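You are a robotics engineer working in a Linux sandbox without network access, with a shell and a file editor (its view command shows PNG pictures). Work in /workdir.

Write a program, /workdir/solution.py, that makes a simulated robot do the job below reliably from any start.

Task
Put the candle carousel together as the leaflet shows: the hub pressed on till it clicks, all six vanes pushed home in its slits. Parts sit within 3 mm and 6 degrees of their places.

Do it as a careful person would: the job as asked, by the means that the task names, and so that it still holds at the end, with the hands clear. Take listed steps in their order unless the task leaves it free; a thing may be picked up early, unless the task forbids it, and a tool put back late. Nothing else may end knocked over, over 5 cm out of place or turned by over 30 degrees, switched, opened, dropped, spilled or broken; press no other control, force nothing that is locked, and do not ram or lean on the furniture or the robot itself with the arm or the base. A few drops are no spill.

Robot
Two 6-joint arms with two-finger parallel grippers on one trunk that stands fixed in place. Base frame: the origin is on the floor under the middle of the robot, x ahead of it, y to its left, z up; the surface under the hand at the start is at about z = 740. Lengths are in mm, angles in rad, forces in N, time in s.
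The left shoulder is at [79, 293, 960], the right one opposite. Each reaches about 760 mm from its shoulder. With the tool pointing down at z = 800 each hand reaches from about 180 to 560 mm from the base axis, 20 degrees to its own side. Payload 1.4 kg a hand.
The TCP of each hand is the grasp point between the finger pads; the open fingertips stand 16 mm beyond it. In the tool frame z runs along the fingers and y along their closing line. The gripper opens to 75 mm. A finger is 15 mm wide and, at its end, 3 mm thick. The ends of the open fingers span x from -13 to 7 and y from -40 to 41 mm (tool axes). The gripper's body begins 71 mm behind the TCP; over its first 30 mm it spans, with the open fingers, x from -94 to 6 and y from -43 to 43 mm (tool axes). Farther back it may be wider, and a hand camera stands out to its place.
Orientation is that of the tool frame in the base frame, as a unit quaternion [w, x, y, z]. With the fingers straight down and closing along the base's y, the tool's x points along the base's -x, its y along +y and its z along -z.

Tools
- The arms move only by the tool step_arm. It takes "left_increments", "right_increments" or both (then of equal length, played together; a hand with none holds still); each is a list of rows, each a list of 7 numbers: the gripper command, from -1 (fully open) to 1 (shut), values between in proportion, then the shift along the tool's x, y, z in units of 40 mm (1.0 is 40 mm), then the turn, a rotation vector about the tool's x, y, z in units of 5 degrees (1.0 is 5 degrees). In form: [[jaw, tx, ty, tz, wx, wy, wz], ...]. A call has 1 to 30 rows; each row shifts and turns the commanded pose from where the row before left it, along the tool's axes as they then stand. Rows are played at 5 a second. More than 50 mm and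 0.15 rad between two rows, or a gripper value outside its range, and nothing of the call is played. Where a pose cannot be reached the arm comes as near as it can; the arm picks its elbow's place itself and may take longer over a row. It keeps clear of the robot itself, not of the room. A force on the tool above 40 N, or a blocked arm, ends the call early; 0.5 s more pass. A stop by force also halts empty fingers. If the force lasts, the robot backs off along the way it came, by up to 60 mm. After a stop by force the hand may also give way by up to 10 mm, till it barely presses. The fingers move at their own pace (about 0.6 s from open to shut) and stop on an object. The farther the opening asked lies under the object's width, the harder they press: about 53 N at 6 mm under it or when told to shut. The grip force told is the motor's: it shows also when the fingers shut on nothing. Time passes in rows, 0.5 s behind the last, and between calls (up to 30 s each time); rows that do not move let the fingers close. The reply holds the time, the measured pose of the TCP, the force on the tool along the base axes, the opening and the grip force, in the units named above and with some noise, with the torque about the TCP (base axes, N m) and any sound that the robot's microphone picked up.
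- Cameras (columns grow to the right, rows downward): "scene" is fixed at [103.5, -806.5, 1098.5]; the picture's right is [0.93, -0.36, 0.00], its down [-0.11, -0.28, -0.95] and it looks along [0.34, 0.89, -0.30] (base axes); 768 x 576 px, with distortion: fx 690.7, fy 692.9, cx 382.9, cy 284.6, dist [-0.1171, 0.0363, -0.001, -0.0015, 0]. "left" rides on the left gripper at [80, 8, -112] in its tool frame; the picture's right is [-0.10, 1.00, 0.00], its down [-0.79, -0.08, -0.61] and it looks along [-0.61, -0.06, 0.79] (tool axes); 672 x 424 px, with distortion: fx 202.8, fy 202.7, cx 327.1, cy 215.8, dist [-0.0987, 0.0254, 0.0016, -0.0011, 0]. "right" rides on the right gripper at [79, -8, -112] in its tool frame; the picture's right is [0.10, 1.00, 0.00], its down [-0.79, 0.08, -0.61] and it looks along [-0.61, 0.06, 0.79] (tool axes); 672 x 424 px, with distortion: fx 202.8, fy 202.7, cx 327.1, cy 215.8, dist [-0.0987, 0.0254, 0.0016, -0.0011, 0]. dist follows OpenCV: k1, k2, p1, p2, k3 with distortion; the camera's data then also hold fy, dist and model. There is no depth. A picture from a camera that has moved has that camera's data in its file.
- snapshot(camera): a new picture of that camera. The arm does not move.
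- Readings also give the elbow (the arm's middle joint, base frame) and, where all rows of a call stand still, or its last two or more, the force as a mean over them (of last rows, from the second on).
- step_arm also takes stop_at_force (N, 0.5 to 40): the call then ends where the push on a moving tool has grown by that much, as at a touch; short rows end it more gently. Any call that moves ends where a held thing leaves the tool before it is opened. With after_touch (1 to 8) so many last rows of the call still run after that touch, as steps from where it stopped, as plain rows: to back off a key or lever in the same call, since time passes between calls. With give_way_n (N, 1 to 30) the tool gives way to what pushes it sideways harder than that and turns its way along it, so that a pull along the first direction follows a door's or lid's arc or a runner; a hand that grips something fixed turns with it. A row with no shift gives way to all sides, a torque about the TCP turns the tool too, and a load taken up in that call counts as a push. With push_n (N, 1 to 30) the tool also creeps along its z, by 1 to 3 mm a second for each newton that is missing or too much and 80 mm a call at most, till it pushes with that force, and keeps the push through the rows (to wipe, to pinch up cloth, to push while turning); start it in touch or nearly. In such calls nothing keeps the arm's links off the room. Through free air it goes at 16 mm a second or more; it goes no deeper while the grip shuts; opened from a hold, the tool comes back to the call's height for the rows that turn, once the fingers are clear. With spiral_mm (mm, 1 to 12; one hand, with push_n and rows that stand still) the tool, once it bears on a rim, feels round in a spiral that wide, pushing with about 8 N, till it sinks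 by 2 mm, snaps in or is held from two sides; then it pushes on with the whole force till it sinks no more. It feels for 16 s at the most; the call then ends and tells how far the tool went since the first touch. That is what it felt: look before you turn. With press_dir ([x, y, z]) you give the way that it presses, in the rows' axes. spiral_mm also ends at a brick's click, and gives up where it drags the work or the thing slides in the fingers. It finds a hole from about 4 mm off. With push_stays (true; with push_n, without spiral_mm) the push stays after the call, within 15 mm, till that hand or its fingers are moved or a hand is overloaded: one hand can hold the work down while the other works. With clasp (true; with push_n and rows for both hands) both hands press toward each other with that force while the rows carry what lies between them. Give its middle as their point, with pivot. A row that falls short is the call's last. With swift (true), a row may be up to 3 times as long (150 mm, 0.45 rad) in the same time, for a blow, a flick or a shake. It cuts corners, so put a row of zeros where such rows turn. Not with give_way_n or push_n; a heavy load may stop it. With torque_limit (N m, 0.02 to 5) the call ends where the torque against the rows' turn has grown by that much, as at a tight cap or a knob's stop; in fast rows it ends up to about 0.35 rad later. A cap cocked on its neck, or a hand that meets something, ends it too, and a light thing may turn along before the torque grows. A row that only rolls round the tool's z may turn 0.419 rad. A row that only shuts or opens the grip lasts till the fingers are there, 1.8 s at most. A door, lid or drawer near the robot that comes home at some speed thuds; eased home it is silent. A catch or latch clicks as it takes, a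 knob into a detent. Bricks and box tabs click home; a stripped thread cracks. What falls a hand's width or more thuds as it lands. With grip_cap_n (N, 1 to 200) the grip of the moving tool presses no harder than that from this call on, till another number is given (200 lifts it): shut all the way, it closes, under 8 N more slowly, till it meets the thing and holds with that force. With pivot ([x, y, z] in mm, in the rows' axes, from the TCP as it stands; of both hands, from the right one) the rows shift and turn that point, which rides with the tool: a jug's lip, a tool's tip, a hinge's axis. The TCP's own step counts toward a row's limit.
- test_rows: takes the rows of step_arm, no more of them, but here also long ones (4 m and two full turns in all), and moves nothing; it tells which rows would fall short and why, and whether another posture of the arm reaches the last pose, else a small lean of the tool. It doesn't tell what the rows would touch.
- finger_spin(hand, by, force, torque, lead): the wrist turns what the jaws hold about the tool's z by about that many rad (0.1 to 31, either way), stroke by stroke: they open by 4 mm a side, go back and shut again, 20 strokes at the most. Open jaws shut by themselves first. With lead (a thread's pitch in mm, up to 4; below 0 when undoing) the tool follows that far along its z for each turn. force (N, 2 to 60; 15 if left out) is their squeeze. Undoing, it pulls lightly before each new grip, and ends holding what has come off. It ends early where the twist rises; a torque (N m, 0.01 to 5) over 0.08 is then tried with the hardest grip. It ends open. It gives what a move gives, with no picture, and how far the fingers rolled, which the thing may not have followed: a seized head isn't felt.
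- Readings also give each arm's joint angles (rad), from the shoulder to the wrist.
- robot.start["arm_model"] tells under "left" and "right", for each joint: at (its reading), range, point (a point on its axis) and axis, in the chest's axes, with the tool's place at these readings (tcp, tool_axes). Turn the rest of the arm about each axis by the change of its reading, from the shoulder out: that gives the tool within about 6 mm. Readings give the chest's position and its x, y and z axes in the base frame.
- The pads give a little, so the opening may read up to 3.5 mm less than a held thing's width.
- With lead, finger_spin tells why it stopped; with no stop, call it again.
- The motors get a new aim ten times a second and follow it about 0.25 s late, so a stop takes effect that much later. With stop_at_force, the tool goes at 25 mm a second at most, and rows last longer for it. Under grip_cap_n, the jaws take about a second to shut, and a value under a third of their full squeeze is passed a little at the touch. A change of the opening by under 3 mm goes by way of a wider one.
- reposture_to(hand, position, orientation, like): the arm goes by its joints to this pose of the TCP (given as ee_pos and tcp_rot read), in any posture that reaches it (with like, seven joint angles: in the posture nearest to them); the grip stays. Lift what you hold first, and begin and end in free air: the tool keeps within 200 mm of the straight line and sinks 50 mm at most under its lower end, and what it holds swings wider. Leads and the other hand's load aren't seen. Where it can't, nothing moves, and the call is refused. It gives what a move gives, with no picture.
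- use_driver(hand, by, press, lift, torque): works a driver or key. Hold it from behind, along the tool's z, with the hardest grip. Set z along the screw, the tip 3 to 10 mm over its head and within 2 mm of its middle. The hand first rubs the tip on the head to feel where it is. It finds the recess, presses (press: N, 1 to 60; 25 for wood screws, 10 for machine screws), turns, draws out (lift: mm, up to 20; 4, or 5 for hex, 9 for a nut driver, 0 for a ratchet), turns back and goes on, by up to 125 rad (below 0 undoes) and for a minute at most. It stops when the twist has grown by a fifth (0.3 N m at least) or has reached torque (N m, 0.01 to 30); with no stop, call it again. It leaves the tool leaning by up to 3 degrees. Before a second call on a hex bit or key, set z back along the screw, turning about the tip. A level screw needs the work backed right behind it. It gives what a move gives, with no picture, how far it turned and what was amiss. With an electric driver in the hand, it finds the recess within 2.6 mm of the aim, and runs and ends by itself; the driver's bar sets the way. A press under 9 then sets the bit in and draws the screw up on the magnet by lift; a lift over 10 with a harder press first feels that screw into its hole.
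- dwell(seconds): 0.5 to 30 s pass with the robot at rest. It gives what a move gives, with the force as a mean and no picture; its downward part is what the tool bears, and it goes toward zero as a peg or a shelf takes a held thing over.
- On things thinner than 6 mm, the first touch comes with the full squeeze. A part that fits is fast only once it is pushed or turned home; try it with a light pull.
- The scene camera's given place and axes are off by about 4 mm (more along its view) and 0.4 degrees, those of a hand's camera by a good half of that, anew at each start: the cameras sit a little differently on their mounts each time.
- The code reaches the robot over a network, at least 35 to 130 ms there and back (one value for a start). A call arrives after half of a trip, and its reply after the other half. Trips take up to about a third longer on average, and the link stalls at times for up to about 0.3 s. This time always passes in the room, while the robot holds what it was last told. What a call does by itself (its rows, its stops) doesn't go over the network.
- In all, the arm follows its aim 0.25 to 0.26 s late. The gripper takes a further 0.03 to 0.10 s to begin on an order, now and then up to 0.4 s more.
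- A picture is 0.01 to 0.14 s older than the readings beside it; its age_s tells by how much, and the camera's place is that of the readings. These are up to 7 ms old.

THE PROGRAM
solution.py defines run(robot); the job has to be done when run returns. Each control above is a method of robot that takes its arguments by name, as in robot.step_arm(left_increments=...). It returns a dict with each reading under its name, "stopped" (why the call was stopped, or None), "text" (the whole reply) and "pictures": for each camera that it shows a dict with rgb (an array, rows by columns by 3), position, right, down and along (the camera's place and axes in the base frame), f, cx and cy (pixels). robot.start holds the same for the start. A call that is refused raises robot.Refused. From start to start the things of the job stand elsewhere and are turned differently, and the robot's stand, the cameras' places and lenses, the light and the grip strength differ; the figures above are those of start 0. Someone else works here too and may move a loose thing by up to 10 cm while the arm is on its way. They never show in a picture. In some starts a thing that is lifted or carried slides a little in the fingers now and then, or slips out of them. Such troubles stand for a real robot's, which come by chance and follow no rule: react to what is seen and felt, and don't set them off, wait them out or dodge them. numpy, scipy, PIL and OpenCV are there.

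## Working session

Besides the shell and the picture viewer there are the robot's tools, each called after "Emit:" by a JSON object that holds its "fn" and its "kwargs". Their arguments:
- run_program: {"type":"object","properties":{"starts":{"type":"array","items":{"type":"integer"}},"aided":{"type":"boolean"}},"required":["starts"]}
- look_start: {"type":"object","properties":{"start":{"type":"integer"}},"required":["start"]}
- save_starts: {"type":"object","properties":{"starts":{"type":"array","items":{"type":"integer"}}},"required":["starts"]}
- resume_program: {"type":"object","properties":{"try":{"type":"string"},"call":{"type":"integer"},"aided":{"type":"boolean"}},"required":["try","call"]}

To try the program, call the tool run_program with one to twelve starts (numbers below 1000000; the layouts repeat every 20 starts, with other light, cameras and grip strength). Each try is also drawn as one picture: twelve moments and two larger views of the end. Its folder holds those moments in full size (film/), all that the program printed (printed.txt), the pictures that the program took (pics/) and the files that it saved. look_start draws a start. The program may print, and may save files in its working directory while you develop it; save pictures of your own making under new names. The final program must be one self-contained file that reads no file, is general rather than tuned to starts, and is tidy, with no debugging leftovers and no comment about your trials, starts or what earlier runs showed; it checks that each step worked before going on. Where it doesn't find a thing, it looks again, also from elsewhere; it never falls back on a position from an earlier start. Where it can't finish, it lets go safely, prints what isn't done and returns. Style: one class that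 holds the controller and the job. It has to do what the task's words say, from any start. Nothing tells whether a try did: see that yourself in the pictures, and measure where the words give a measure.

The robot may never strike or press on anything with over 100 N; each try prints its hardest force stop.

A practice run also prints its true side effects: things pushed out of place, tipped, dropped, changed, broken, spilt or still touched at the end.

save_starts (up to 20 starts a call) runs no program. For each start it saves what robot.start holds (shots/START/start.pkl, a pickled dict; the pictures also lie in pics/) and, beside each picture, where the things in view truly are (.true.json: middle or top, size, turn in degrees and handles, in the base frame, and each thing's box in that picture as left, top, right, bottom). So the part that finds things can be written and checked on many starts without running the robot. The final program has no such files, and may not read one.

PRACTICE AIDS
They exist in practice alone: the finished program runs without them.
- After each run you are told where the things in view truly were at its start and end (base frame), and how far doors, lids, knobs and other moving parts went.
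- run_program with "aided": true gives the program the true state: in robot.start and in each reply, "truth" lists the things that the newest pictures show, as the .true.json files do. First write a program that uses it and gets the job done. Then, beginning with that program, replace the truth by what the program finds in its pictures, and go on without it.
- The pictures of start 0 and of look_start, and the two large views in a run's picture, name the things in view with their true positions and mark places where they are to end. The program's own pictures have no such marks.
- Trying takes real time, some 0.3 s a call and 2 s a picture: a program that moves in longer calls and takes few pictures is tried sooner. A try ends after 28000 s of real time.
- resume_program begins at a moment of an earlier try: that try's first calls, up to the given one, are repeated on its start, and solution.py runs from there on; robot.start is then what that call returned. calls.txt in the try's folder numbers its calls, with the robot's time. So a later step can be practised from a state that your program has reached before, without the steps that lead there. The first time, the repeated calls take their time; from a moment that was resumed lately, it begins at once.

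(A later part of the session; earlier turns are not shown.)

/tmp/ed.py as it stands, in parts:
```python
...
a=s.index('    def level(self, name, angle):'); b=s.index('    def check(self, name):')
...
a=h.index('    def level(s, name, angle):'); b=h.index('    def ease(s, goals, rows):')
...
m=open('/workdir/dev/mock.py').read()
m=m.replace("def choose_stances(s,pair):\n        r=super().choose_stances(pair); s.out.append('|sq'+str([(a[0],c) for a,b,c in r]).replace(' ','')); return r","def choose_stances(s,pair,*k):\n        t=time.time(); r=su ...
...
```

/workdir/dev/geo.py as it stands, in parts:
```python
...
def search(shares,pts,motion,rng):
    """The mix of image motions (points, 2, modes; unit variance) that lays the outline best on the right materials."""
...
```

Emit:
{"fn": "run_program", "kwargs": {"starts": [160,161,162,163,164,165,166,167,168,169], "aided": true}}

```text
start 160: the program ran to its end; ended at 1322 s after 905 calls; force stops 0; side effects: none; picture: runs/022_start160/film.png
truly, at the start (base frame, mm): carousel base middle [414.0, 26.0, 758.0], turned -96.0 degrees; tree spindle middle [408.0, 312.0, 834.0], turned -98.0 degrees; carousel arch middle [482.0, 261.0, 824.0], turned -98.0 degrees; finial middle [296.0, 232.0, 773.0], turned -98.0 degrees; small candle middle [312.0, 346.0, 780.0], turned -98.0 degrees; small candle middle [304.0, 289.0, 780.0], turned -98.0 degrees; carousel vane middle [355.0, -182.0, 762.0], turned -99.0 degrees; carousel vane middle [332.0, -288.0, 762.0], turned -102.0 degrees; carousel vane middle [417.0, -194.0, 762.0], turned -101.0 degrees; carousel vane middle [398.0, -301.0, 762.0], turned -98.0 degrees; carousel vane middle [478.0, -206.0, 762.0], turned -103.0 degrees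; carousel vane middle [460.0, -313.0, 762.0], turned -100.0 degrees; slotted hub middle [381.0, 225.0, 774.0], turned -98.0 degrees; vane rest middle [406.0, -250.0, 750.0], turned -101.0 degrees; carousel parts block middle [388.0, 274.0, 751.0], turned -98.0 degrees; candle carousel leaflet middle [724.0, -43.0, 873.0], turned -98.0 degrees
truly, at the end (base frame, mm): carousel base middle [414.0, 26.0, 758.0], turned -96.0 degrees; tree spindle middle [414.0, 26.0, 835.0], turned -106.0 degrees; carousel arch middle [414.0, 26.0, 824.0], turned 84.0 degrees; finial middle [413.0, 25.0, 946.0], turned -59.0 degrees; small candle middle [350.0, 33.0, 794.0], turned 159.0 degrees; small candle middle [477.0, 19.0, 794.0], turned -146.0 degrees; carousel vane middle [400.0, -26.0, 921.0], turned -103.0 degrees; carousel vane middle [425.0, 77.0, 922.0], turned 79.0 degrees; carousel vane middle [362.0, 10.0, 921.0], turned -162.0 degrees; carousel vane middle [465.0, 37.0, 920.0], turned 12.0 degrees; carousel vane middle [375.0, 63.0, 920.0], turned 136.0 degrees; carousel vane middle [451.0, -12.0, 921.0], turned -43.0 degrees; slotted hub middle [413.0, 25.0, 923.0], turned -106.0 degrees; carousel parts block middle [388.0, 274.0, 751.0], turned -98.0 degrees; vane rest middle [407.0, -250.0, 750.0], turned -101.0 degrees
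Looking again: the hub is not where it was.
The carousel is together.
calls 905 sim 1322.4 real 1440

start 161: the program ran to its end; ended at 1446 s after 1046 calls; force stops 0; side effects: none; picture: runs/022_start161/film.png
truly, at the start (base frame, mm): carousel base middle [466.0, 33.0, 758.0], turned -108.0 degrees; tree spindle middle [393.0, 345.0, 834.0], turned -77.0 degrees; carousel arch middle [480.0, 324.0, 824.0], turned -77.0 degrees; finial middle [317.0, 231.0, 773.0], turned -77.0 degrees; small candle middle [291.0, 343.0, 780.0], turned -77.0 degrees; small candle middle [304.0, 287.0, 780.0], turned -77.0 degrees; carousel vane middle [385.0, -170.0, 762.0], turned -111.0 degrees; carousel vane middle [341.0, -269.0, 762.0], turned -114.0 degrees; carousel vane middle [442.0, -194.0, 762.0], turned -113.0 degrees; carousel vane middle [403.0, -294.0, 762.0], turned -110.0 degrees; carousel vane middle [500.0, -218.0, 762.0], turned -115.0 degrees; carousel vane middle [461.0, -318.0, 762.0], turned -112.0 degrees; slotted hub middle [398.0, 254.0, 774.0], turned -77.0 degrees; carousel parts block middle [387.0, 303.0, 751.0], turned -77.0 degrees; vane rest middle [421.0, -246.0, 750.0], turned -113.0 degrees
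truly, at the end (base frame, mm): carousel base middle [466.0, 33.0, 758.0], turned -108.0 degrees; tree spindle middle [466.0, 32.0, 835.0], turned -117.0 degrees; carousel arch middle [466.0, 32.0, 824.0], turned -108.0 degrees; finial middle [466.0, 32.0, 946.0], turned -43.0 degrees; small candle middle [405.0, 52.0, 794.0], turned 143.0 degrees; small candle middle [527.0, 13.0, 794.0], turned -112.0 degrees; carousel vane middle [443.0, -16.0, 921.0], turned -114.0 degrees; carousel vane middle [489.0, 79.0, 921.0], turned 64.0 degrees; carousel vane middle [413.0, 28.0, 921.0], turned -175.0 degrees; carousel vane middle [519.0, 34.0, 920.0], turned 3.0 degrees; carousel vane middle [436.0, 76.0, 921.0], turned 125.0 degrees; carousel vane middle [495.0, -12.0, 921.0], turned -55.0 degrees; slotted hub middle [466.0, 32.0, 923.0], turned -57.0 degrees; carousel parts block middle [387.0, 303.0, 751.0], turned -77.0 degrees; vane rest middle [422.0, -246.0, 750.0], turned -113.0 degrees
The carousel is together.
calls 1046 sim 1446.3 real 1582

start 162: the program ran to its end; ended at 1431 s after 959 calls; force stops 0; side effects: none; picture: runs/022_start162/film.png
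truly, at the start (base frame, mm): carousel base middle [429.0, 68.0, 758.0], turned -79.0 degrees; tree spindle middle [500.0, 349.0, 834.0], turned -96.0 degrees; carousel arch middle [575.0, 301.0, 824.0], turned -96.0 degrees; finial middle [390.0, 265.0, 773.0], turned -96.0 degrees; small candle middle [402.0, 380.0, 780.0], turned -96.0 degrees; small candle middle [396.0, 323.0, 780.0], turned -96.0 degrees; carousel vane middle [383.0, -172.0, 762.0], turned -115.0 degrees; carousel vane middle [332.0, -267.0, 762.0], turned -118.0 degrees; carousel vane middle [439.0, -200.0, 762.0], turned -117.0 degrees; carousel vane middle [392.0, -297.0, 762.0], turned -114.0 degrees; carousel vane middle [494.0, -229.0, 762.0], turned -119.0 degrees; carousel vane middle [447.0, -326.0, 762.0], turned -116.0 degrees; slotted hub middle [475.0, 261.0, 774.0], turned -96.0 degrees; vane rest middle [413.0, -251.0, 750.0], turned -117.0 degrees; carousel parts block middle [481.0, 311.0, 751.0], turned -96.0 degrees
truly, at the end (base frame, mm): carousel base middle [429.0, 68.0, 758.0], turned -79.0 degrees; tree spindle middle [429.0, 67.0, 835.0], turned -176.0 degrees; carousel arch middle [429.0, 68.0, 824.0], turned -79.0 degrees; finial middle [429.0, 67.0, 946.0], turned -87.0 degrees; small candle middle [367.0, 55.0, 794.0], turned -119.0 degrees; small candle middle [492.0, 81.0, 794.0], turned 122.0 degrees; carousel vane middle [407.0, 19.0, 920.0], turned -113.0 degrees; carousel vane middle [453.0, 114.0, 920.0], turned 62.0 degrees; carousel vane middle [376.0, 61.0, 921.0], turned -173.0 degrees; carousel vane middle [482.0, 71.0, 920.0], turned 4.0 degrees; carousel vane middle [399.0, 111.0, 920.0], turned 125.0 degrees; carousel vane middle [459.0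, 23.0, 920.0], turned -55.0 degrees; slotted hub middle [429.0, 67.0, 923.0], turned -175.0 degrees; vane rest middle [413.0, -250.0, 750.0], turned -117.0 degrees; carousel parts block middle [481.0, 312.0, 751.0], turned -96.0 degrees
The carousel is together.
calls 959 sim 1431.2 real 1399

start 163: the program ran to its end; ended at 1345 s after 941 calls; force stops 0; side effects: none; picture: runs/022_start163/film.png
truly, at the start (base frame, mm): carousel base middle [449.0, 48.0, 758.0], turned -81.0 degrees; tree spindle middle [393.0, 324.0, 834.0], turned -80.0 degrees; carousel arch middle [479.0, 299.0, 824.0], turned -80.0 degrees; finial middle [312.0, 212.0, 773.0], turned -80.0 degrees; small candle middle [291.0, 325.0, 780.0], turned -80.0 degrees; small candle middle [301.0, 269.0, 780.0], turned -80.0 degrees; carousel vane middle [414.0, -162.0, 762.0], turned -102.0 degrees; carousel vane middle [385.0, -266.0, 762.0], turned -105.0 degrees; carousel vane middle [474.0, -177.0, 762.0], turned -104.0 degrees; carousel vane middle [450.0, -282.0, 762.0], turned -101.0 degrees; carousel vane middle [535.0, -193.0, 762.0], turned -106.0 degrees; carousel vane middle [510.0, -298.0, 762.0], turned -103.0 degrees; slotted hub middle [394.0, 233.0, 774.0], turned -80.0 degrees; carousel parts block middle [385.0, 282.0, 751.0], turned -80.0 degrees; vane rest middle [460.0, -232.0, 750.0], turned -104.0 degrees
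truly, at the end (base frame, mm): carousel base middle [449.0, 48.0, 758.0], turned -81.0 degrees; tree spindle middle [449.0, 48.0, 835.0], turned -115.0 degrees; carousel arch middle [449.0, 48.0, 824.0], turned -81.0 degrees; finial middle [450.0, 48.0, 946.0], turned -27.0 degrees; small candle middle [386.0, 37.0, 794.0], turned 165.0 degrees; small candle middle [512.0, 58.0, 794.0], turned -115.0 degrees; carousel vane middle [430.0, -1.0, 922.0], turned -110.0 degrees; carousel vane middle [472.0, 96.0, 920.0], turned 65.0 degrees; carousel vane middle [397.0, 41.0, 922.0], turned -171.0 degrees; carousel vane middle [502.0, 53.0, 920.0], turned 6.0 degrees; carousel vane middle [418.0, 91.0, 921.0], turned 128.0 degrees; carousel vane middle [480.0, 5.0, 920.0], turned -54.0 degrees; slotted hub middle [450.0, 48.0, 923.0], turned -115.0 degrees; carousel parts block middle [385.0, 282.0, 751.0], turned -80.0 degrees; vane rest middle [462.0, -232.0, 750.0], turned -104.0 degrees
The carousel is together.
calls 941 sim 1345.0 real 1410

start 164: the program ran to its end; ended at 1324 s after 877 calls; force stops 0; side effects: none; picture: runs/022_start164/film.png
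truly, at the start (base frame, mm): carousel base middle [442.0, 80.0, 758.0], turned -90.0 degrees; tree spindle middle [428.0, 332.0, 834.0], turned -96.0 degrees; carousel arch middle [503.0, 285.0, 824.0], turned -96.0 degrees; finial middle [319.0, 248.0, 773.0], turned -96.0 degrees; small candle middle [330.0, 362.0, 780.0], turned -96.0 degrees; small candle middle [325.0, 306.0, 780.0], turned -96.0 degrees; carousel vane middle [363.0, -82.0, 762.0], turned -98.0 degrees; carousel vane middle [343.0, -188.0, 762.0], turned -101.0 degrees; carousel vane middle [425.0, -92.0, 762.0], turned -100.0 degrees; carousel vane middle [409.0, -199.0, 762.0], turned -97.0 degrees; carousel vane middle [487.0, -103.0, 762.0], turned -102.0 degrees; carousel vane middle [471.0, -209.0, 762.0], turned -99.0 degrees; slotted hub middle [404.0, 244.0, 774.0], turned -96.0 degrees; carousel parts block middle [409.0, 294.0, 751.0], turned -96.0 degrees; vane rest middle [416.0, -148.0, 750.0], turned -100.0 degrees
truly, at the end (base frame, mm): carousel base middle [442.0, 80.0, 758.0], turned -90.0 degrees; tree spindle middle [442.0, 80.0, 835.0], turned -173.0 degrees; carousel arch middle [442.0, 80.0, 824.0], turned 90.0 degrees; finial middle [442.0, 80.0, 946.0], turned -84.0 degrees; small candle middle [378.0, 80.0, 794.0], turned 160.0 degrees; small candle middle [506.0, 80.0, 794.0], turned -144.0 degrees; carousel vane middle [424.0, 30.0, 921.0], turned -108.0 degrees; carousel vane middle [462.0, 129.0, 920.0], turned 68.0 degrees; carousel vane middle [389.0, 71.0, 921.0], turned -169.0 degrees; carousel vane middle [494.0, 87.0, 920.0], turned 8.0 degrees; carousel vane middle [409.0, 122.0, 920.0], turned 128.0 degrees; carousel vane middle [474.0, 38.0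, 920.0], turned -51.0 degrees; slotted hub middle [442.0, 80.0, 923.0], turned -173.0 degrees; carousel parts block middle [409.0, 294.0, 751.0], turned -96.0 degrees; vane rest middle [418.0, -147.0, 750.0], turned -100.0 degrees
The carousel is together.
calls 877 sim 1323.7 real 1322

start 165: the program ran to its end; ended at 1557 s after 1048 calls; force stops 0; side effects: none; picture: runs/022_start165/film.png
truly, at the start (base frame, mm): carousel base middle [398.0, 73.0, 758.0], turned -129.0 degrees; tree spindle middle [442.0, 361.0, 834.0], turned -79.0 degrees; carousel arch middle [528.0, 337.0, 824.0], turned -79.0 degrees; finial middle [361.0, 249.0, 773.0], turned -79.0 degrees; small candle middle [340.0, 363.0, 780.0], turned -79.0 degrees; small candle middle [350.0, 306.0, 780.0], turned -79.0 degrees; carousel vane middle [468.0, -126.0, 762.0], turned -97.0 degrees; carousel vane middle [449.0, -232.0, 762.0], turned -100.0 degrees; carousel vane middle [530.0, -136.0, 762.0], turned -99.0 degrees; carousel vane middle [515.0, -243.0, 762.0], turned -96.0 degrees; carousel vane middle [592.0, -145.0, 762.0], turned -101.0 degrees; carousel vane middle [577.0, -252.0, 762.0], turned -98.0 degrees; slotted hub middle [444.0, 270.0, 774.0], turned -79.0 degrees; carousel parts block middle [434.0, 319.0, 751.0], turned -79.0 degrees; vane rest middle [521.0, -191.0, 750.0], turned -99.0 degrees
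truly, at the end (base frame, mm): carousel base middle [398.0, 73.0, 758.0], turned -129.0 degrees; tree spindle middle [399.0, 73.0, 835.0], turned -119.0 degrees; carousel arch middle [398.0, 73.0, 824.0], turned 51.0 degrees; finial middle [399.0, 73.0, 946.0], turned -76.0 degrees; small candle middle [349.0, 112.0, 794.0], turned -113.0 degrees; small candle middle [448.0, 32.0, 794.0], turned -172.0 degrees; carousel vane middle [376.0, 25.0, 922.0], turned -114.0 degrees; carousel vane middle [424.0, 119.0, 920.0], turned 62.0 degrees; carousel vane middle [346.0, 70.0, 921.0], turned -176.0 degrees; carousel vane middle [452.0, 77.0, 921.0], turned 6.0 degrees; carousel vane middle [371.0, 118.0, 920.0], turned 122.0 degrees; carousel vane middle [428.0, 28.0, 920.0], turned -56.0 degrees; slotted hub middle [399.0, 73.0, 923.0], turned -118.0 degrees; carousel parts block middle [434.0, 319.0, 751.0], turned -79.0 degrees; vane rest middle [522.0, -191.0, 750.0], turned -99.0 degrees
The carousel is together.
calls 1048 sim 1556.5 real 1519

start 166: the program ran to its end; ended at 1302 s after 927 calls; force stops 0; side effects: none; picture: runs/022_start166/film.png
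truly, at the start (base frame, mm): carousel base middle [426.0, 52.0, 758.0], turned -85.0 degrees; tree spindle middle [464.0, 325.0, 834.0], turned -81.0 degrees; carousel arch middle [549.0, 299.0, 824.0], turned -81.0 degrees; finial middle [380.0, 215.0, 773.0], turned -81.0 degrees; small candle middle [362.0, 329.0, 780.0], turned -81.0 degrees; small candle middle [371.0, 273.0, 780.0], turned -81.0 degrees; carousel vane middle [382.0, -140.0, 762.0], turned -95.0 degrees; carousel vane middle [367.0, -247.0, 762.0], turned -98.0 degrees; carousel vane middle [444.0, -147.0, 762.0], turned -97.0 degrees; carousel vane middle [433.0, -255.0, 762.0], turned -94.0 degrees; carousel vane middle [506.0, -155.0, 762.0], turned -99.0 degrees; carousel vane middle [496.0, -262.0, 762.0], turned -96.0 degrees; slotted hub middle [463.0, 234.0, 774.0], turned -81.0 degrees; carousel parts block middle [455.0, 284.0, 751.0], turned -81.0 degrees; vane rest middle [437.0, -203.0, 750.0], turned -97.0 degrees
truly, at the end (base frame, mm): carousel base middle [426.0, 52.0, 758.0], turned -85.0 degrees; tree spindle middle [426.0, 52.0, 835.0], turned -115.0 degrees; carousel arch middle [426.0, 52.0, 824.0], turned -85.0 degrees; finial middle [426.0, 52.0, 946.0], turned -71.0 degrees; small candle middle [363.0, 46.0, 794.0], turned -79.0 degrees; small candle middle [490.0, 59.0, 794.0], turned -144.0 degrees; carousel vane middle [406.0, 2.0, 921.0], turned -111.0 degrees; carousel vane middle [449.0, 99.0, 920.0], turned 63.0 degrees; carousel vane middle [373.0, 45.0, 921.0], turned -171.0 degrees; carousel vane middle [479.0, 56.0, 920.0], turned 5.0 degrees; carousel vane middle [396.0, 96.0, 919.0], turned 124.0 degrees; carousel vane middle [457.0, 9.0, 920.0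], turned -53.0 degrees; slotted hub middle [426.0, 52.0, 923.0], turned -114.0 degrees; carousel parts block middle [455.0, 284.0, 751.0], turned -81.0 degrees; vane rest middle [439.0, -203.0, 750.0], turned -97.0 degrees
The carousel is together.
calls 927 sim 1302.2 real 1444

start 167: the program ran to its end; ended at 1315 s after 947 calls; force stops 0; side effects: none; picture: runs/022_start167/film.png
truly, at the start (base frame, mm): carousel base middle [445.0, 57.0, 758.0], turned -100.0 degrees; tree spindle middle [466.0, 341.0, 834.0], turned -76.0 degrees; carousel arch middle [553.0, 322.0, 824.0], turned -76.0 degrees; finial middle [391.0, 225.0, 773.0], turned -76.0 degrees; small candle middle [364.0, 337.0, 780.0], turned -76.0 degrees; small candle middle [377.0, 282.0, 780.0], turned -76.0 degrees; carousel vane middle [360.0, -199.0, 762.0], turned -58.0 degrees; carousel vane middle [412.0, -294.0, 762.0], turned -61.0 degrees; carousel vane middle [414.0, -168.0, 762.0], turned -60.0 degrees; carousel vane middle [470.0, -260.0, 762.0], turned -57.0 degrees; carousel vane middle [468.0, -136.0, 762.0], turned -62.0 degrees; carousel vane middle [524.0, -228.0, 762.0], turned -59.0 degrees; slotted hub middle [472.0, 250.0, 774.0], turned -76.0 degrees; vane rest middle [442.0, -216.0, 750.0], turned -60.0 degrees; carousel parts block middle [461.0, 299.0, 751.0], turned -76.0 degrees
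truly, at the end (base frame, mm): carousel base middle [445.0, 57.0, 758.0], turned -100.0 degrees; tree spindle middle [445.0, 57.0, 835.0], turned -116.0 degrees; carousel arch middle [445.0, 57.0, 824.0], turned -100.0 degrees; finial middle [445.0, 57.0, 946.0], turned -57.0 degrees; small candle middle [382.0, 68.0, 794.0], turned -94.0 degrees; small candle middle [508.0, 46.0, 794.0], turned -145.0 degrees; carousel vane middle [425.0, 8.0, 922.0], turned -111.0 degrees; carousel vane middle [468.0, 105.0, 920.0], turned 65.0 degrees; carousel vane middle [393.0, 52.0, 921.0], turned -173.0 degrees; carousel vane middle [498.0, 62.0, 920.0], turned 7.0 degrees; carousel vane middle [415.0, 101.0, 920.0], turned 124.0 degrees; carousel vane middle [476.0, 13.0, 920.0], turned -55.0 degrees; slotted hub middle [445.0, 57.0, 923.0], turned -116.0 degrees; carousel parts block middle [461.0, 299.0, 751.0], turned -76.0 degrees; vane rest middle [443.0, -216.0, 750.0], turned -60.0 degrees
The carousel is together.
calls 947 sim 1314.8 real 1339

start 168: the program ran to its end; ended at 1282 s after 897 calls; force stops 0; side effects: none; picture: runs/022_start168/film.png
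truly, at the start (base frame, mm): carousel base middle [402.0, 20.0, 758.0], turned -102.0 degrees; tree spindle middle [434.0, 331.0, 834.0], turned -70.0 degrees; carousel arch middle [522.0, 321.0, 824.0], turned -70.0 degrees; finial middle [371.0, 208.0, 773.0], turned -70.0 degrees; small candle middle [333.0, 317.0, 780.0], turned -70.0 degrees; small candle middle [352.0, 263.0, 780.0], turned -70.0 degrees; carousel vane middle [391.0, -172.0, 762.0], turned -110.0 degrees; carousel vane middle [348.0, -272.0, 762.0], turned -113.0 degrees; carousel vane middle [449.0, -196.0, 762.0], turned -112.0 degrees; carousel vane middle [410.0, -297.0, 762.0], turned -109.0 degrees; carousel vane middle [507.0, -219.0, 762.0], turned -114.0 degrees; carousel vane middle [468.0, -320.0, 762.0], turned -111.0 degrees; slotted hub middle [450.0, 242.0, 774.0], turned -70.0 degrees; vane rest middle [428.0, -248.0, 750.0], turned -112.0 degrees; carousel parts block middle [433.0, 289.0, 751.0], turned -70.0 degrees
truly, at the end (base frame, mm): carousel base middle [402.0, 20.0, 758.0], turned -102.0 degrees; tree spindle middle [402.0, 20.0, 835.0], turned -110.0 degrees; carousel arch middle [402.0, 20.0, 824.0], turned -102.0 degrees; finial middle [403.0, 20.0, 946.0], turned -52.0 degrees; small candle middle [340.0, 34.0, 794.0], turned -82.0 degrees; small candle middle [465.0, 7.0, 794.0], turned -143.0 degrees; carousel vane middle [388.0, -31.0, 922.0], turned -105.0 degrees; carousel vane middle [419.0, 70.0, 921.0], turned 73.0 degrees; carousel vane middle [351.0, 8.0, 922.0], turned -166.0 degrees; carousel vane middle [455.0, 30.0, 920.0], turned 12.0 degrees; carousel vane middle [368.0, 60.0, 920.0], turned 130.0 degrees; carousel vane middle [438.0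, -20.0, 920.0], turned -47.0 degrees; slotted hub middle [403.0, 20.0, 923.0], turned -50.0 degrees; carousel parts block middle [433.0, 289.0, 751.0], turned -70.0 degrees; vane rest middle [430.0, -248.0, 750.0], turned -112.0 degrees
The carousel is together.
calls 897 sim 1282.2 real 1301

start 169: the program ran to its end; ended at 1593 s after 1284 calls; force stops 0; side effects: none; picture: runs/022_start169/film.png
truly, at the start (base frame, mm): carousel base middle [391.0, 34.0, 758.0], turned -100.0 degrees; tree spindle middle [404.0, 350.0, 834.0], turned -57.0 degrees; carousel arch middle [493.0, 361.0, 824.0], turned -57.0 degrees; finial middle [372.0, 216.0, 773.0], turned -57.0 degrees; small candle middle [309.0, 312.0, 780.0], turned -57.0 degrees; small candle middle [340.0, 265.0, 780.0], turned -57.0 degrees; carousel vane middle [407.0, -181.0, 762.0], turned -95.0 degrees; carousel vane middle [391.0, -288.0, 762.0], turned -98.0 degrees; carousel vane middle [469.0, -189.0, 762.0], turned -97.0 degrees; carousel vane middle [457.0, -297.0, 762.0], turned -94.0 degrees; carousel vane middle [531.0, -197.0, 762.0], turned -99.0 degrees; carousel vane middle [519.0, -305.0, 762.0], turned -96.0 degrees; slotted hub middle [441.0, 267.0, 774.0], turned -57.0 degrees; carousel parts block middle [413.0, 309.0, 751.0], turned -57.0 degrees; vane rest middle [462.0, -245.0, 750.0], turned -97.0 degrees
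truly, at the end (base frame, mm): carousel base middle [391.0, 34.0, 758.0], turned -100.0 degrees; tree spindle middle [391.0, 34.0, 835.0], turned -144.0 degrees; carousel arch middle [392.0, 34.0, 824.0], turned -100.0 degrees; finial middle [391.0, 34.0, 946.0], turned -86.0 degrees; small candle middle [329.0, 45.0, 794.0], turned -44.0 degrees; small candle middle [454.0, 22.0, 794.0], turned -122.0 degrees; carousel vane middle [349.0, 3.0, 920.0], turned -143.0 degrees; carousel vane middle [435.0, 64.0, 919.0], turned 33.0 degrees; carousel vane middle [343.0, 57.0, 919.0], turned 153.0 degrees; carousel vane middle [439.0, 11.0, 919.0], turned -27.0 degrees; carousel vane middle [387.0, 87.0, 919.0], turned 94.0 degrees; carousel vane middle [397.0, -19.0, 920.0], turned -84.0 degrees; slotted hub middle [391.0, 34.0, 923.0], turned -84.0 degrees; carousel parts block middle [413.0, 309.0, 751.0], turned -57.0 degrees; vane rest middle [462.0, -245.0, 750.0], turned -97.0 degrees
Looking again: the arch does not go in.
Looking again: the arch does not go in.
Looking again: the arch does not go in.
The carousel is together.
calls 1284 sim 1593.3 real 2145
```

```bash
cd /workdir; cp -r src /tmp/src_022; cat > dev/fl.py <<'E'
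import glob,re,sys,numpy as np
def V(l):
    v=re.findall(r' ([+-]\d+)/(\d+)/(\d+)',l.split('|')[0]); return np.array(v[-6:],float) if len(v)>=6 else None
def H(l): return re.search(r'hub\[.*?\](-?\d+/\d+)',l).group(1)
f=lambda v:''.join(f'{x:+.0f}' for x in v[:,0])
for d in sorted(glob.glob('runs/'+sys.argv[1])):
    cur=None; out=''; n=0
    for l in open(d+'/log.txt'):
        if '=====' in l: cur=' '.join(l.split('=====')[1].split()[:2])
        v=V(l)
        if v is None: continue
        if cur.startswith('level'):
            if '  before' in l and n%3==0: out+=f"\n  {l[l.rindex('('):].strip() if '(' in l else '':14s} {f(v)} {H(l)}"
            if '  after' in l:
                n+=1; out+=f' > {f(v)} {H(l)}'
                if n%3==0: out+=f'  r{v[:,2].mean():.1f}'
        elif cur=='finish finial' and ('entered' in l or 'released' in l): out+=f"{chr(10)+'  finial' if 'entered' in l else ''} > {f(v)}"
    print(d[5:],out)
E
python3 dev/fl.py '022_*'
```

```text
022_start160 
  (1.2,)         -3-3-3-3-3-3 -150/0 > -2-2+3-2-2+2 -147/0 > -3+4+1-3+2+0 -143/0 > +1+2-1-2+0-1 -141/0  r53.2
  finial > +1+2-1-3+0-2 > +0+1-3-3-1-3
  (0.2, 0.6, 1)  +0+1-3-3-1-3 -141/0 > +0+6-2-2+3-2 -137/0 > -1+4+3-3+2+2 -133/0 > +3+2+2-1+1+1 -130/0  r53.2
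  (0.6, 1.3)     +3+2+2-1+1+1 -130/0 > +2+5+0-2+4+0 -124/0 > +0+2+4-3+1+6 -118/0 > +4+0+2+0+0+3 -114/0  r52.8
  (0.4, 1, 1)    +4+0+2+0+0+3 -114/0 > +3+5+2+0+5+2 -111/0 > +6+4+1+6+3+1 -108/0 > +3+3-2+5+2+4 -106/0  r53.2
022_start161 
  (0.4, 1)       -2-2-2-2-2-2 -93/0 > -2+3-2-2+1-2 -89/0 > +2+1-3+1+0-2 -87/0 > +1+1-2+1+0+2 -86/0  r53.0
  finial > +0+0-2+0-2+1 > -1-1-3-1-3+0
  (1, 1)         -1-1-3-1-3+0 -86/0 > +5-2-2+4-2-1 -81/0 > +3+3-3+2+4-3 -78/0 > +1+2-2+1+2+5 -76/0  r53.0
  (1.2,)         +1+2-2+1+2+5 -76/0 > +5+0-3+3+1+3 -72/0 > +3+2-3+2+3+2 -68/0 > +2+2-2+0+1+3 -65/0  r53.0
  (0.2, 0.6, 1)  +2+2-2+0+1+3 -65/0 > +5+1-3+4+0+2 -61/0 > +4+1-3+3+4+2 -59/0 > +2+0+1+2+2+3 -57/0  r52.8
022_start162 
  (0.4, 1, 1)    -2-2-1-2-2-2 147/0 > +3-2-2+4-2-2 151/0 > +1-2+6+1-2+5 153/0 > +0+3+4+0-1+4 155/0  r52.7
  finial > -1+2+2-1-1+2 > -2+1+1-3-3+1
  (0.4, 1)       -2+1+1-3-3+1 155/0 > -2+1+5-3-3+3 158/0 > +2-1+4+3-3+2 160/0 > +1+2+2+1-3+1 162/0  r52.7
  (1, 1)         +1+2+2+1-3+1 162/0 > -1+1+5+0-2+4 167/0 > +5-1+3+4-3+2 171/0 > +3+4+1+2+1+1 174/0  r53.0
  (1.2,)         +3+4+1+2+1+1 174/0 > +0+1+4+1+0+3 178/0 > +5+0+2+1-1+1 -179/0 > +2+2+0-1-3+0 -175/0  r53.0
022_start163 
  (0.6, 1.3)     -2-2-2-2-2-2 -152/0 > -3-3+4-3-3+3 -147/0 > -3+4+1-2+5+0 -144/0 > +4+2+0-2+3-1 -143/0  r52.8
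  finial > +2+0-2-2+1-2 > +1-1-2-2+0-2
  (0.4, 1, 1)    +1-1-2-2+0-2 -143/0 > +0+6-2-2+2-3 -138/0 > -3+4+4-3+0+3 -135/0 > +3+2+2-2-1+2 -133/0  r53.2
  (0.4, 1)       +3+2+2-2-1+2 -133/0 > +2+4+1-3+2+0 -128/0 > +2+4+6-2+2+5 -127/0 > +5+2+4+0+1+3 -125/0  r53.2
  (1, 1)         +5+2+4+0+1+3 -125/0 > +2+4+2-3+5+1 -120/0 > +1+3+2-3+4+6 -117/0 > +5+1+1+0+3+4 -115/0  r52.8
022_start164 
  (1.2,)         -2-2-2-2-2-2 149/0 > +0-2-2+4-2-2 153/0 > -1-2+4+1-2+3 155/0 > -2+0+1+0-3+1 157/0  r52.8
  finial > -2+0+1+0-2+1 > -2-2+0-2-2+0
  (0.2, 0.6, 1)  -2-2+0-2-2+0 156/0 > -3-3+3-3-3+3 160/0 > +3-3+2+4-3+2 163/0 > +2+2+2+3-2+2 164/0  r53.2
  (0.6, 1.3)     +2+2+2+3-2+2 164/0 > +0+0+5+0-3+2 170/0 > +4-1+4+5-3+2 173/0 > +2+3+1+3+0+1 176/0  r53.3
  (0.4, 1, 1)    +2+3+1+3+0+1 176/0 > +1+1+4+1-1+2 -178/0 > +5+1+3+2-3+2 -175/0 > +4+5+2+1+1+1 -173/0  r53.0
022_start165 
  (0.4, 1)       -2-2-2-2-2-2 -155/0 > -3-3+5-3-3+0 -152/0 > -3+5+1-2+2-1 -150/0 > +2+4+1-1+1-1 -149/0  r52.8
  finial > +1+2+0-2+0-2 > +0+1-1-3-1-3
  (1, 1)         +0+1-1-3-1-3 -149/0 > -2+5-3-3+2-3 -144/0 > -3+3+4-3+0+2 -140/0 > +3+1+2-2+0+1 -139/0  r53.2
  (1.2,)         +3+1+2-2+0+1 -139/0 > +1+5+0-3+0+0 -134/0 > -1+3+4-3-3+2 -130/0 > +3+1+3-1-3+1 -128/0  r53.0
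  (0.2, 0.6, 1)  +3+1+3-1-3+1 -128/0 > +2+4+2-1+1+0 -124/0 > +1+3+5-3+1+3 -120/0 > +4+2+4+0+0+2 -118/0  r53.0
022_start166 
  (0.4, 1, 1)    -3-2-2-2-2-3 -152/0 > -3-3+4-3-3+3 -148/0 > -3+5+1-2+4+1 -146/0 > +4+3+1-2+3+1 -145/0  r53.3
  finial > +2+1-1-2+1+0 > +0+0-2-2+0-2
  (0.4, 1)       +0+0-2-2+0-2 -145/0 > -1+4-3-3+2-3 -141/0 > -2+3+4-3+2+2 -139/0 > +2+2+2-2+1+1 -137/0  r52.8
  (1, 1)         +2+2+2-2+1+1 -137/0 > +0+5+0-3+3-1 -132/0 > -1+3+4-3+1+5 -128/0 > +5+1+2-2+0+3 -126/0  r53.3
  (1.2,)         +5+1+2-2+0+3 -126/0 > +3+6+0-3+2+1 -121/0 > +1+4+1-3+0+5 -118/0 > +3+1-1-3-2+3 -114/0  r53.0
022_start167 
  (1, 1)         -3-3-3-3-3-3 -153/0 > -2-3+5-2-3+2 -149/0 > -3+4+2-3+4-3 -147/0 > +4+3+1-1+3-3 -146/0  r53.2
  finial > +2+1+0-2+0-2 > +1+0-1-3-1-3
  (1.2,)         +1+0-1-3-1-3 -146/0 > -1+2-3-3+2-4 -142/0 > -2+2+5-3+1+2 -140/0 > +4-1+2-3+0+1 -138/0  r53.3
  (0.2, 0.6, 1)  +4-1+2-3+0+1 -138/0 > +3+6+2-3+1+1 -136/0 > +2+4+5-2-1+4 -132/0 > +3+2+4-2-1+1 -130/0  r53.0
  (0.6, 1.3)     +3+2+4-2-1+1 -130/0 > +2+6+3-2+4+0 -125/0 > -1+3+5-3+1+4 -119/0 > +5+1+3+1+0+3 -116/0  r53.0
022_start168 
  (0.4, 1)       -2-2-2-2-2-2 -95/0 > -2+3-3-3+1-3 -91/0 > +4+2-2+2+1-2 -88/0 > +2+1-2+1+0+2 -87/0  r53.2
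  finial > +2+1-2+1+0+2 > +0-1-3-1-2+0
  (1, 1)         +0-1-3-1-2+0 -86/0 > +4-3-3+3-3-1 -80/0 > +2+3-3+1+3-3 -75/0 > +0+1-3+0+2+4 -72/0  r52.7
  (1.2,)         +0+1-3+0+2+4 -72/0 > +5-1-3+2+0+2 -68/0 > +2+1-3+0+3+0 -64/0 > +0-1-3-2+2+3 -60/0  r52.8
  (0.2, 0.6, 1)  +0-1-3-2+2+3 -60/0 > +6-1-2+2+2+3 -57/0 > +4+2-2+1+6+2 -52/0 > +3+2+3+0+4+5 -50/0  r52.8
022_start169 
  (0.4, 1, 1)    -2-2-2-2-2-2 -94/0 > -3+4-3-3+2-3 -89/0 > +5+2-2+2+1-2 -86/0 > +2+0-2+1+0+4 -84/0  r53.2
  finial > +1-1-2+0-1+2 > +0-3-3-2-3+1
```

```bash
cd /workdir; export OMP_NUM_THREADS=1; cat > dev/fl2.py <<'E'
import glob,re,sys,numpy as np,ast,collections
def S(l): return {m[0]:(float(m[1]),float(m[2]),float(m[3]),float(m[4])) for m in re.findall(r'(\d):(-?[\d.]+)/(-?[\d.]+)/(-?[\d.]+)\(([+-]\d+)\)',l)}
rows=[];insp=[];oth=[]
for d in sorted(glob.glob('runs/'+sys.argv[1])):
    cur=''
    for l in open(d+'/log.txt'):
        if '=====' in l: cur=l.split('=====')[1].split()[0]
        if cur=='level':
            if '  before' in l: var=l[l.rindex('('):].strip() if '(' in l else ''; h0=int(re.search(r'\](-?\d+)/',l).group(1)); st=[]
            if 'stances' in l: plan=ast.literal_eval(l[l.index('stances')+8:l.rindex(']')+1])
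            if '  steer' in l: st.append([float(x) for x in re.search(r'steer \d+ \[(.*?)\]',l).group(1).split()])
            if '   l0' in l: a=S(l)
            if '  after' in l:
                b=S(l); dh=(int(re.search(r'\](-?\d+)/',l).group(1))-h0+180)%360-180
                for (side,v,head,stance),e in zip(plan,st):
                    if v in a and v in b: rows.append((d[-3:],side,head,stance,var,a[v],b[v],dh,e))
                oth+=[b[v] for v in b if v not in (plan[0][1],plan[1][1])]
        if cur=='inspect' and '  after' in l: insp+=list(S(l).values())
G=collections.defaultdict(list)
for r in rows: G[r[1],r[3][1:3],int(round((r[2]+15)/60))*60-15].append(r)
tv=lambda H:(1.9-H)/.819*.574+3.2*.819
ev=lambda x:x[1]*.574+x[2]*.819
for k,R in sorted(G.items(),key=lambda kv:kv[0][2]):
    print(k,len(R),'H',' '.join(f'{r[6][3]:+.0f}' for r in R),'| mean %.1f'%np.mean([r[6][3] for r in R]),'dh %.1f'%np.mean([r[7] for r in R]),'est-true vert before %.1f+-%.1f'%(np.mean(e:=[ev(r[5])-tv(r[5][3]) for r in R]),np.std(e)),'after %.1f+-%.1f'%(np.mean(e:=[ev(r[6])-tv(r[6][3]) for r in R]),np.std(e)))
for name,X in (('inspect',insp),('others',oth),('own',[r[6] for r in rows]),('l0',[r[5] for r in rows])):
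    print(name,' '.join(f'H{h:+d}: {np.mean(v):.1f}+-{np.std(v):.1f}({len(v)};{tv(h):.1f})' for h in range(-3,7) if (v:=[ev(x) for x in X if x[3]==h])))
E
python3 dev/fl2.py '022_*'
```

```text
('r', (45, 15), -195) 1 H +4 | mean 4.0 dh 2.0 est-true vert before 1.0+-0.0 after 1.0+-0.0
('l', (45, 15), -195) 2 H +5 +6 | mean 5.5 dh 4.0 est-true vert before 1.5+-0.3 after 0.8+-0.3
('r', (45, 15), -135) 37 H +1 +3 +4 +6 +2 +5 +3 +3 +3 +2 +4 +2 +4 +3 +5 +5 +0 +2 +3 +5 +2 +3 +3 +4 +4 +2 +5 +3 +4 +4 +3 +5 +2 +4 +3 +5 +4 | mean 3.4 dh 2.2 est-true vert before 0.4+-0.6 after 0.6+-0.4
('r', (45, 15), -75) 37 H +4 +6 +5 +5 +2 +5 +5 +5 +6 +5 +5 +4 +4 +6 +4 +4 +4 +3 +5 +4 +5 +5 +5 +4 +5 +4 +5 +6 +4 +2 +6 +6 +4 +4 +5 +6 +5 | mean 4.6 dh 3.9 est-true vert before 0.9+-0.6 after 0.6+-0.5
('r', (45, 15), -15) 21 H +3 +3 +4 +3 +2 +4 +4 +4 +4 +4 +5 +4 +5 +4 +4 +5 +5 +5 +3 +3 +4 | mean 3.9 dh 4.0 est-true vert before 0.5+-0.5 after 0.5+-0.6
('l', (60, 110), -15) 1 H -2 | mean -2.0 dh 2.0 est-true vert before 1.5+-0.0 after -0.2+-0.0
('r', (50, 40), -15) 10 H +3 +3 +4 +6 +5 +4 +4 +5 +1 +2 | mean 3.7 dh 3.3 est-true vert before 1.0+-0.6 after 1.1+-0.4
('r', (55, 65), -15) 5 H +1 +1 +2 +2 +1 | mean 1.4 dh 2.8 est-true vert before 1.1+-0.2 after 0.8+-0.3
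('l', (55, 90), 45) 19 H -2 -2 -2 -1 -3 -2 -2 -3 -2 -1 -2 -2 -2 -2 -1 -3 -2 -2 -2 | mean -2.0 dh 1.6 est-true vert before 0.2+-0.3 after -0.3+-0.6
('l', (55, 65), 45) 16 H -1 +0 -2 +1 +1 -3 +0 +0 +0 +1 -1 +0 -3 +1 -3 -3 | mean -0.8 dh 2.9 est-true vert before 0.2+-0.4 after 0.3+-0.8
('l', (50, 40), 45) 2 H +6 +3 | mean 4.5 dh 2.5 est-true vert before 1.1+-0.4 after 0.7+-0.4
('l', (45, 15), 105) 27 H +2 +3 +4 +5 +4 +3 +4 +3 +4 +3 +2 +2 +5 +2 +2 +0 +1 +2 +3 +2 +1 +4 +2 +3 +2 +2 +2 | mean 2.7 dh 4.4 est-true vert before 0.8+-0.5 after 1.0+-0.4
('l', (50, 40), 105) 10 H +1 +5 +5 +3 +3 +2 +2 +4 +4 +2 | mean 3.1 dh 2.8 est-true vert before 0.1+-0.7 after 0.9+-0.6
('l', (45, 15), 165) 34 H +2 +2 +6 +1 +4 +3 +4 +3 +2 +5 +5 +3 +3 +5 +6 +0 +3 +4 +0 +2 +2 +3 +3 +2 +5 +5 +2 +2 +4 +4 +1 +3 +3 +2 | mean 3.1 dh 3.6 est-true vert before 0.5+-0.5 after 0.6+-0.5
inspect H-3: 6.0+-0.4(20;6.1) H-2: 5.9+-0.4(16;5.4) H-1: 5.7+-0.5(13;4.7) H+0: 5.1+-0.5(22;4.0) H+1: 4.4+-0.5(18;3.3) H+2: 3.6+-0.5(10;2.6) H+3: 3.2+-0.6(10;1.8) H+4: 2.2+-0.2(6;1.1) H+5: 1.6+-0.3(5;0.4)
others H-3: 6.0+-0.5(88;6.1) H-2: 5.7+-0.3(53;5.4) H-1: 5.4+-0.6(31;4.7) H+0: 4.7+-0.6(56;4.0) H+1: 4.1+-0.6(81;3.3) H+2: 3.7+-0.5(75;2.6) H+3: 3.0+-0.7(38;1.8) H+4: 2.2+-0.5(20;1.1) H+5: 2.1+-0.0(1;0.4)
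own H-3: 5.2+-0.3(7;6.1) H-2: 5.1+-0.6(15;5.4) H-1: 4.7+-0.5(5;4.7) H+0: 4.5+-0.5(9;4.0) H+1: 3.8+-0.5(14;3.3) H+2: 3.3+-0.6(36;2.6) H+3: 2.5+-0.5(37;1.8) H+4: 1.8+-0.5(47;1.1) H+5: 1.2+-0.4(39;0.4) H+6: 0.8+-0.4(13;-0.3)
l0 H-3: 6.0+-0.4(63;6.1) H-2: 5.7+-0.2(48;5.4) H-1: 5.4+-0.4(22;4.7) H+0: 5.0+-0.3(36;4.0) H+1: 4.4+-0.2(32;3.3) H+2: 3.9+-0.3(18;2.6) H+3: 3.3+-0.6(2;1.8)
```

```bash
cd /workdir; awk '/===== pick arch/,/===== pick candle 1/' runs/022_start169/log.txt | grep -E "=====|grasp|push|watch|TROUBLE|DONE|RECOVER" | cut -c1-170 | head -60; grep -n -B8 -A4 "TROUBLE" runs/022_start160/log.txt | cut -c1-210
```

```text
[46 t65] ===== pick arch real 69
[46 t65]   grasp arch [-42.3   0.  120.3] 11.6 lean 35 0s
[60 t87] ===== place arch real 86
[83 t124]   push 46.3/1.8 45.3/2.5 43.6/1.6 42.5/1.9 41.0/0.9 39.9/0.9 38.4/2.0 38.5/2.0 36.3/1.4@2 37.6/2.1 
[85 t124]   watch arch [-0.6  4.1 37.3  0.4 -0.1  0. ] hub  
[95 t133]   push 12.1/0.7 11.9/1.1 11.7/0.9@2 11.4/1.0@4 12.4/1.4 
[97 t133]   watch arch [-0.   2.4 12.   0.2 -0.3  0.3] hub  
[111 t147]   push 12.2/0.5 11.9/0.6 11.6/0.6@2 10.9/0.6@4 10.8/0.4@4 12.3/1.3 
[113 t147]   watch arch [ 1.2  2.5 12.   0.2 -0.3 -0.1] hub  
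[130 t166]   push 46.5/2.0 44.0/1.3 42.1/1.9 40.4/1.8 38.5/1.8 36.5/1.4 
[132 t166]   watch arch [-0.4  3.7 36.1  0.3 -0.1  0.1] hub  
[144 t177]   push 11.7/1.1 11.4/1.4 11.1/1.3@2 10.7/0.4@4 11.9/0.9 
[146 t177]   watch arch [-0.5  2.6 11.7  0.2 -0.2  0.2] hub  
[158 t189]   push 11.4/0.5 11.2/0.5 10.6/0.8@2 10.0/1.1@4 11.4/1.1 
[160 t189]   watch arch [ 0.9  2.6 11.9  0.  -0.4  0. ] hub  
[176 t204]   push 12.1/1.1 12.0/0.8 11.5/0.6@2 11.1/1.3@4 12.1/1.3 
[178 t204]   watch arch [ 0.1  2.3 11.5  0.3 -0.2 -0.2] hub  
[195 t223]   push 46.3/2.1 44.2/2.5 41.4/2.1 39.4/2.4 36.0/1.4 
[197 t223]   watch arch [-0.7  2.9 35.1 -0.1 -0.  -0.1] hub  
[207 t233]   push 11.4/1.1 11.2/1.3 10.7/1.7@2 10.1/1.4@4 11.3/1.9 
[209 t233]   watch arch [ 2.   1.2 11.4 -0.2 -0.9  0.5] hub  
[225 t248]   push 11.8/1.0 11.4/1.4 11.1/1.1@2 10.4/0.9@4 10.4/0.9@4 11.7/1.0 
[227 t248]   watch arch [-0.5  2.2 11.7  0.2 -0.3 -0. ] hub  
[229 t253]   TROUBLE the arch does not go in
[229 t253] ===== recover real 350
[229 t253]   RECOVER ba[391 34 758]-100/0 sp[391 34 835]-100/0 ar[395 34 874]-100/0 fi[372 216 773]-57/0 ca[309 312 780]-57/0 ca[340 265 780]-57/0 va[ 407 -181 762]-95/0 
[233 t267] ===== place arch real 369
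[251 t295]   push 45.2/1.1 43.6/1.5 42.2/1.8 40.2/1.3 38.3/1.2 37.4/1.9 
[253 t295]   watch arch [ 0.   3.4 36.8  0.1 -0.3 -0. ] hub  
[267 t308]   push 12.4/0.7 11.8/0.1@2 11.6/0.4@2 11.2/0.6@4 12.4/0.9 
[269 t308]   watch arch [ 1.4  2.1 12.3  0.  -0.3  0.2] hub  
[282 t321]   push 11.8/0.9 11.6/0.9 11.3/0.6@2 11.0/0.4@4 12.5/1.4 
[284 t321]   watch arch [ 0.4  2.1 12.4  0.1 -0.3  0.2] hub  
[301 t340]   push 45.6/2.0 43.8/1.9 41.6/1.6 39.6/1.9 37.5/1.7 
[303 t340]   watch arch [-1.5  4.1 36.6  0.1  0.1 -0.3] hub  
[316 t352]   push 11.6/0.3 11.4/0.3 11.1/0.1@2 10.7/0.6@4 11.8/1.2 
[318 t352]   watch arch [ 0.8  2.2 12.1  0.1 -0.4  0.2] hub  
[330 t364]   push 12.2/0.7 12.1/0.7 11.5/0.8@2 11.1/0.9@4 12.3/1.3 
[332 t364]   watch arch [ 1.3  4.  11.9  0.2 -0.3  0.2] hub  
[344 t375]   push 12.1/1.2 11.9/1.8 11.3/1.6@2 11.4/1.6@2 10.6/1.1@4 10.3/1.1@4 11.8/2.1 
[346 t375]   watch arch [ 1.7  1.2 11.9  0.2 -0.7  0. ] hub  
[362 t394]   push 43.5/3.4 40.0/3.7 37.1/3.4 
[364 t394]   watch arch [-0.3  3.2 36.2  0.1 -0.1 -0.3] hub  
[374 t404]   push 11.9/0.5 11.4/0.2@2 10.7/0.7@4 10.6/0.4@4 11.9/0.4 
[376 t404]   watch arch [ 0.6  2.7 12.   0.1 -0.3  0.4] hub  
[394 t422]   push 12.0/0.5 11.6/1.1 10.9/2.5@2 10.6/2.8@2 9.8/2.1@4 8.5/2.5@4 8.0/2.5@4 7.3/3.1@6 7.0/3.3@6 6.3/4.3@8 2.9/8.8@8 4.4/7.2 
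[396 t422]   watch arch [-0.1  0.8  8.5 -0.5 -4.3  0.6] hub  
[398 t428]   TROUBLE the arch does not go in
[398 t428] ===== recover real 659
[398 t428]   RECOVER ba[391 34 758]-100/0 sp[391 34 835]-100/0 ar[395 33 874]-100/0 fi[372 216 773]-57/0 ca[309 312 780]-57/0 ca[340 265 780]-57/0 va[ 407 -181 762]-95/0 
[402 t442] ===== place arch real 677
[419 t469]   push 44.7/1.6 42.8/1.3 41.4/1.6 39.7/2.0 38.2/2.0 37.1/1.4 
[421 t469]   watch arch [-1.8  3.1 36.1  0.   0.1  0. ] hub  
[430 t478]   push 11.6/0.4 11.2/0.3 11.2/1.5@2 10.6/0.8@4 11.6/0.4 
[432 t478]   watch arch [-0.1  2.2 12.   0.  -0.3  0.3] hub  
[446 t491]   push 11.9/0.7 11.9/0.7 11.3/1.0@2 10.8/0.8@4 11.7/1.4 
[448 t491]   watch arch [ 1.4  1.3 11.8 -0.1 -0.5 -0. ] hub  
[468 t513]   push 46.7/3.0 45.7/2.5 44.5/2.5 42.8/2.6 41.3/2.4 40.1/2.9 38.2/1.6 37.3/2.5 
[470 t513]   watch arch [-1.2  4.8 37.1  0.3 -0.   0. ] hub  
[489 t533]   push 11.6/0.9 11.6/1.2 10.8/1.0@2 10.6/1.3@2 9.8/1.7@4 8.0/2.9@4 7.7/2.9@4 7.1/4.0@6 5.9/5.8@8 2.1/11.1@8 2.7/10.5 
135-[238 t323]   push 1.9/1.4 1.3/1.3 1.0/1.4 -0.9/1.0@2 0.4/1.3 
136-[241 t326]   look l ar:197/78 ba:192/71 ca1:15/82 ca2:51/76 re:86/75 sp:217/79  | ca2 [  0.2 -64.2  53. ] true[-0.6  0.8  1. ] tilt0
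137-[242 t326]   look r ar:159/89 ba:119/84 ca2:40/90 re:319/70 sp:87/73 va2:57/89 va3:48/89 va5:13/90 va6:22/84  | ca2 [  0.8 -64.2  52.9] true[-1.2  0.9  1.1] tilt0
138-[242 t326]   DONE candle 2 [ 0.1 -0.4 -1.1  0.7 -0.8 -0.3] ar[414 26 824]84/0 ca[350 33 794]159/0 ca[477 19 794]-146/0
139-[242 t326] ===== pick hub real 375
140-[242 t326]   grasp hub [-0.  -1.3 20.8] 48 lean 15 0s
141-[248 t341]   travel left [364.1 228.4 831.3] head -10 lean 14 leeway 0.93
142-[249 t341]   look l ar:189/84 ba:142/85 bl:163/86 ca1:31/90 fi:28/89 hu:114/9 re:111/66 sp:178/84 LOST:hu | hu [194.6  55.2  33.9] true[ 32.7 -84.6   0.1] tilt0
143:[249 t341]   TROUBLE the hub is not where it was
144-[249 t341] ===== recover real 384
145-[249 t341]   RECOVER ba[414 26 758]-96/0 sp[414 26 835]-142/0 ar[414 26 824]84/0 fi[296 232 773]-98/0 ca[350 33 794]159/0 ca[477 19 794]-146/0 va[ 355 -182 762]-99/0 va[ 332 -288 762]-102/0 va[ 417 -194 762
146-[251 t345]   travel left [ 350.8  210.6 1019.5] head -15 lean 18 leeway 0.35
147-[252 t345]   look l ar:147/78 ba:118/89 bl:110/89 ca1:18/91 fi:14/91 hu:58/7 re:157/62 sp:115/81 va1:16/90 va2:13/90 va3:14/89 LOST:hu | hu [194.6  55.1  33.9] true[ 32.7 -84.5   0.1] tilt0
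```

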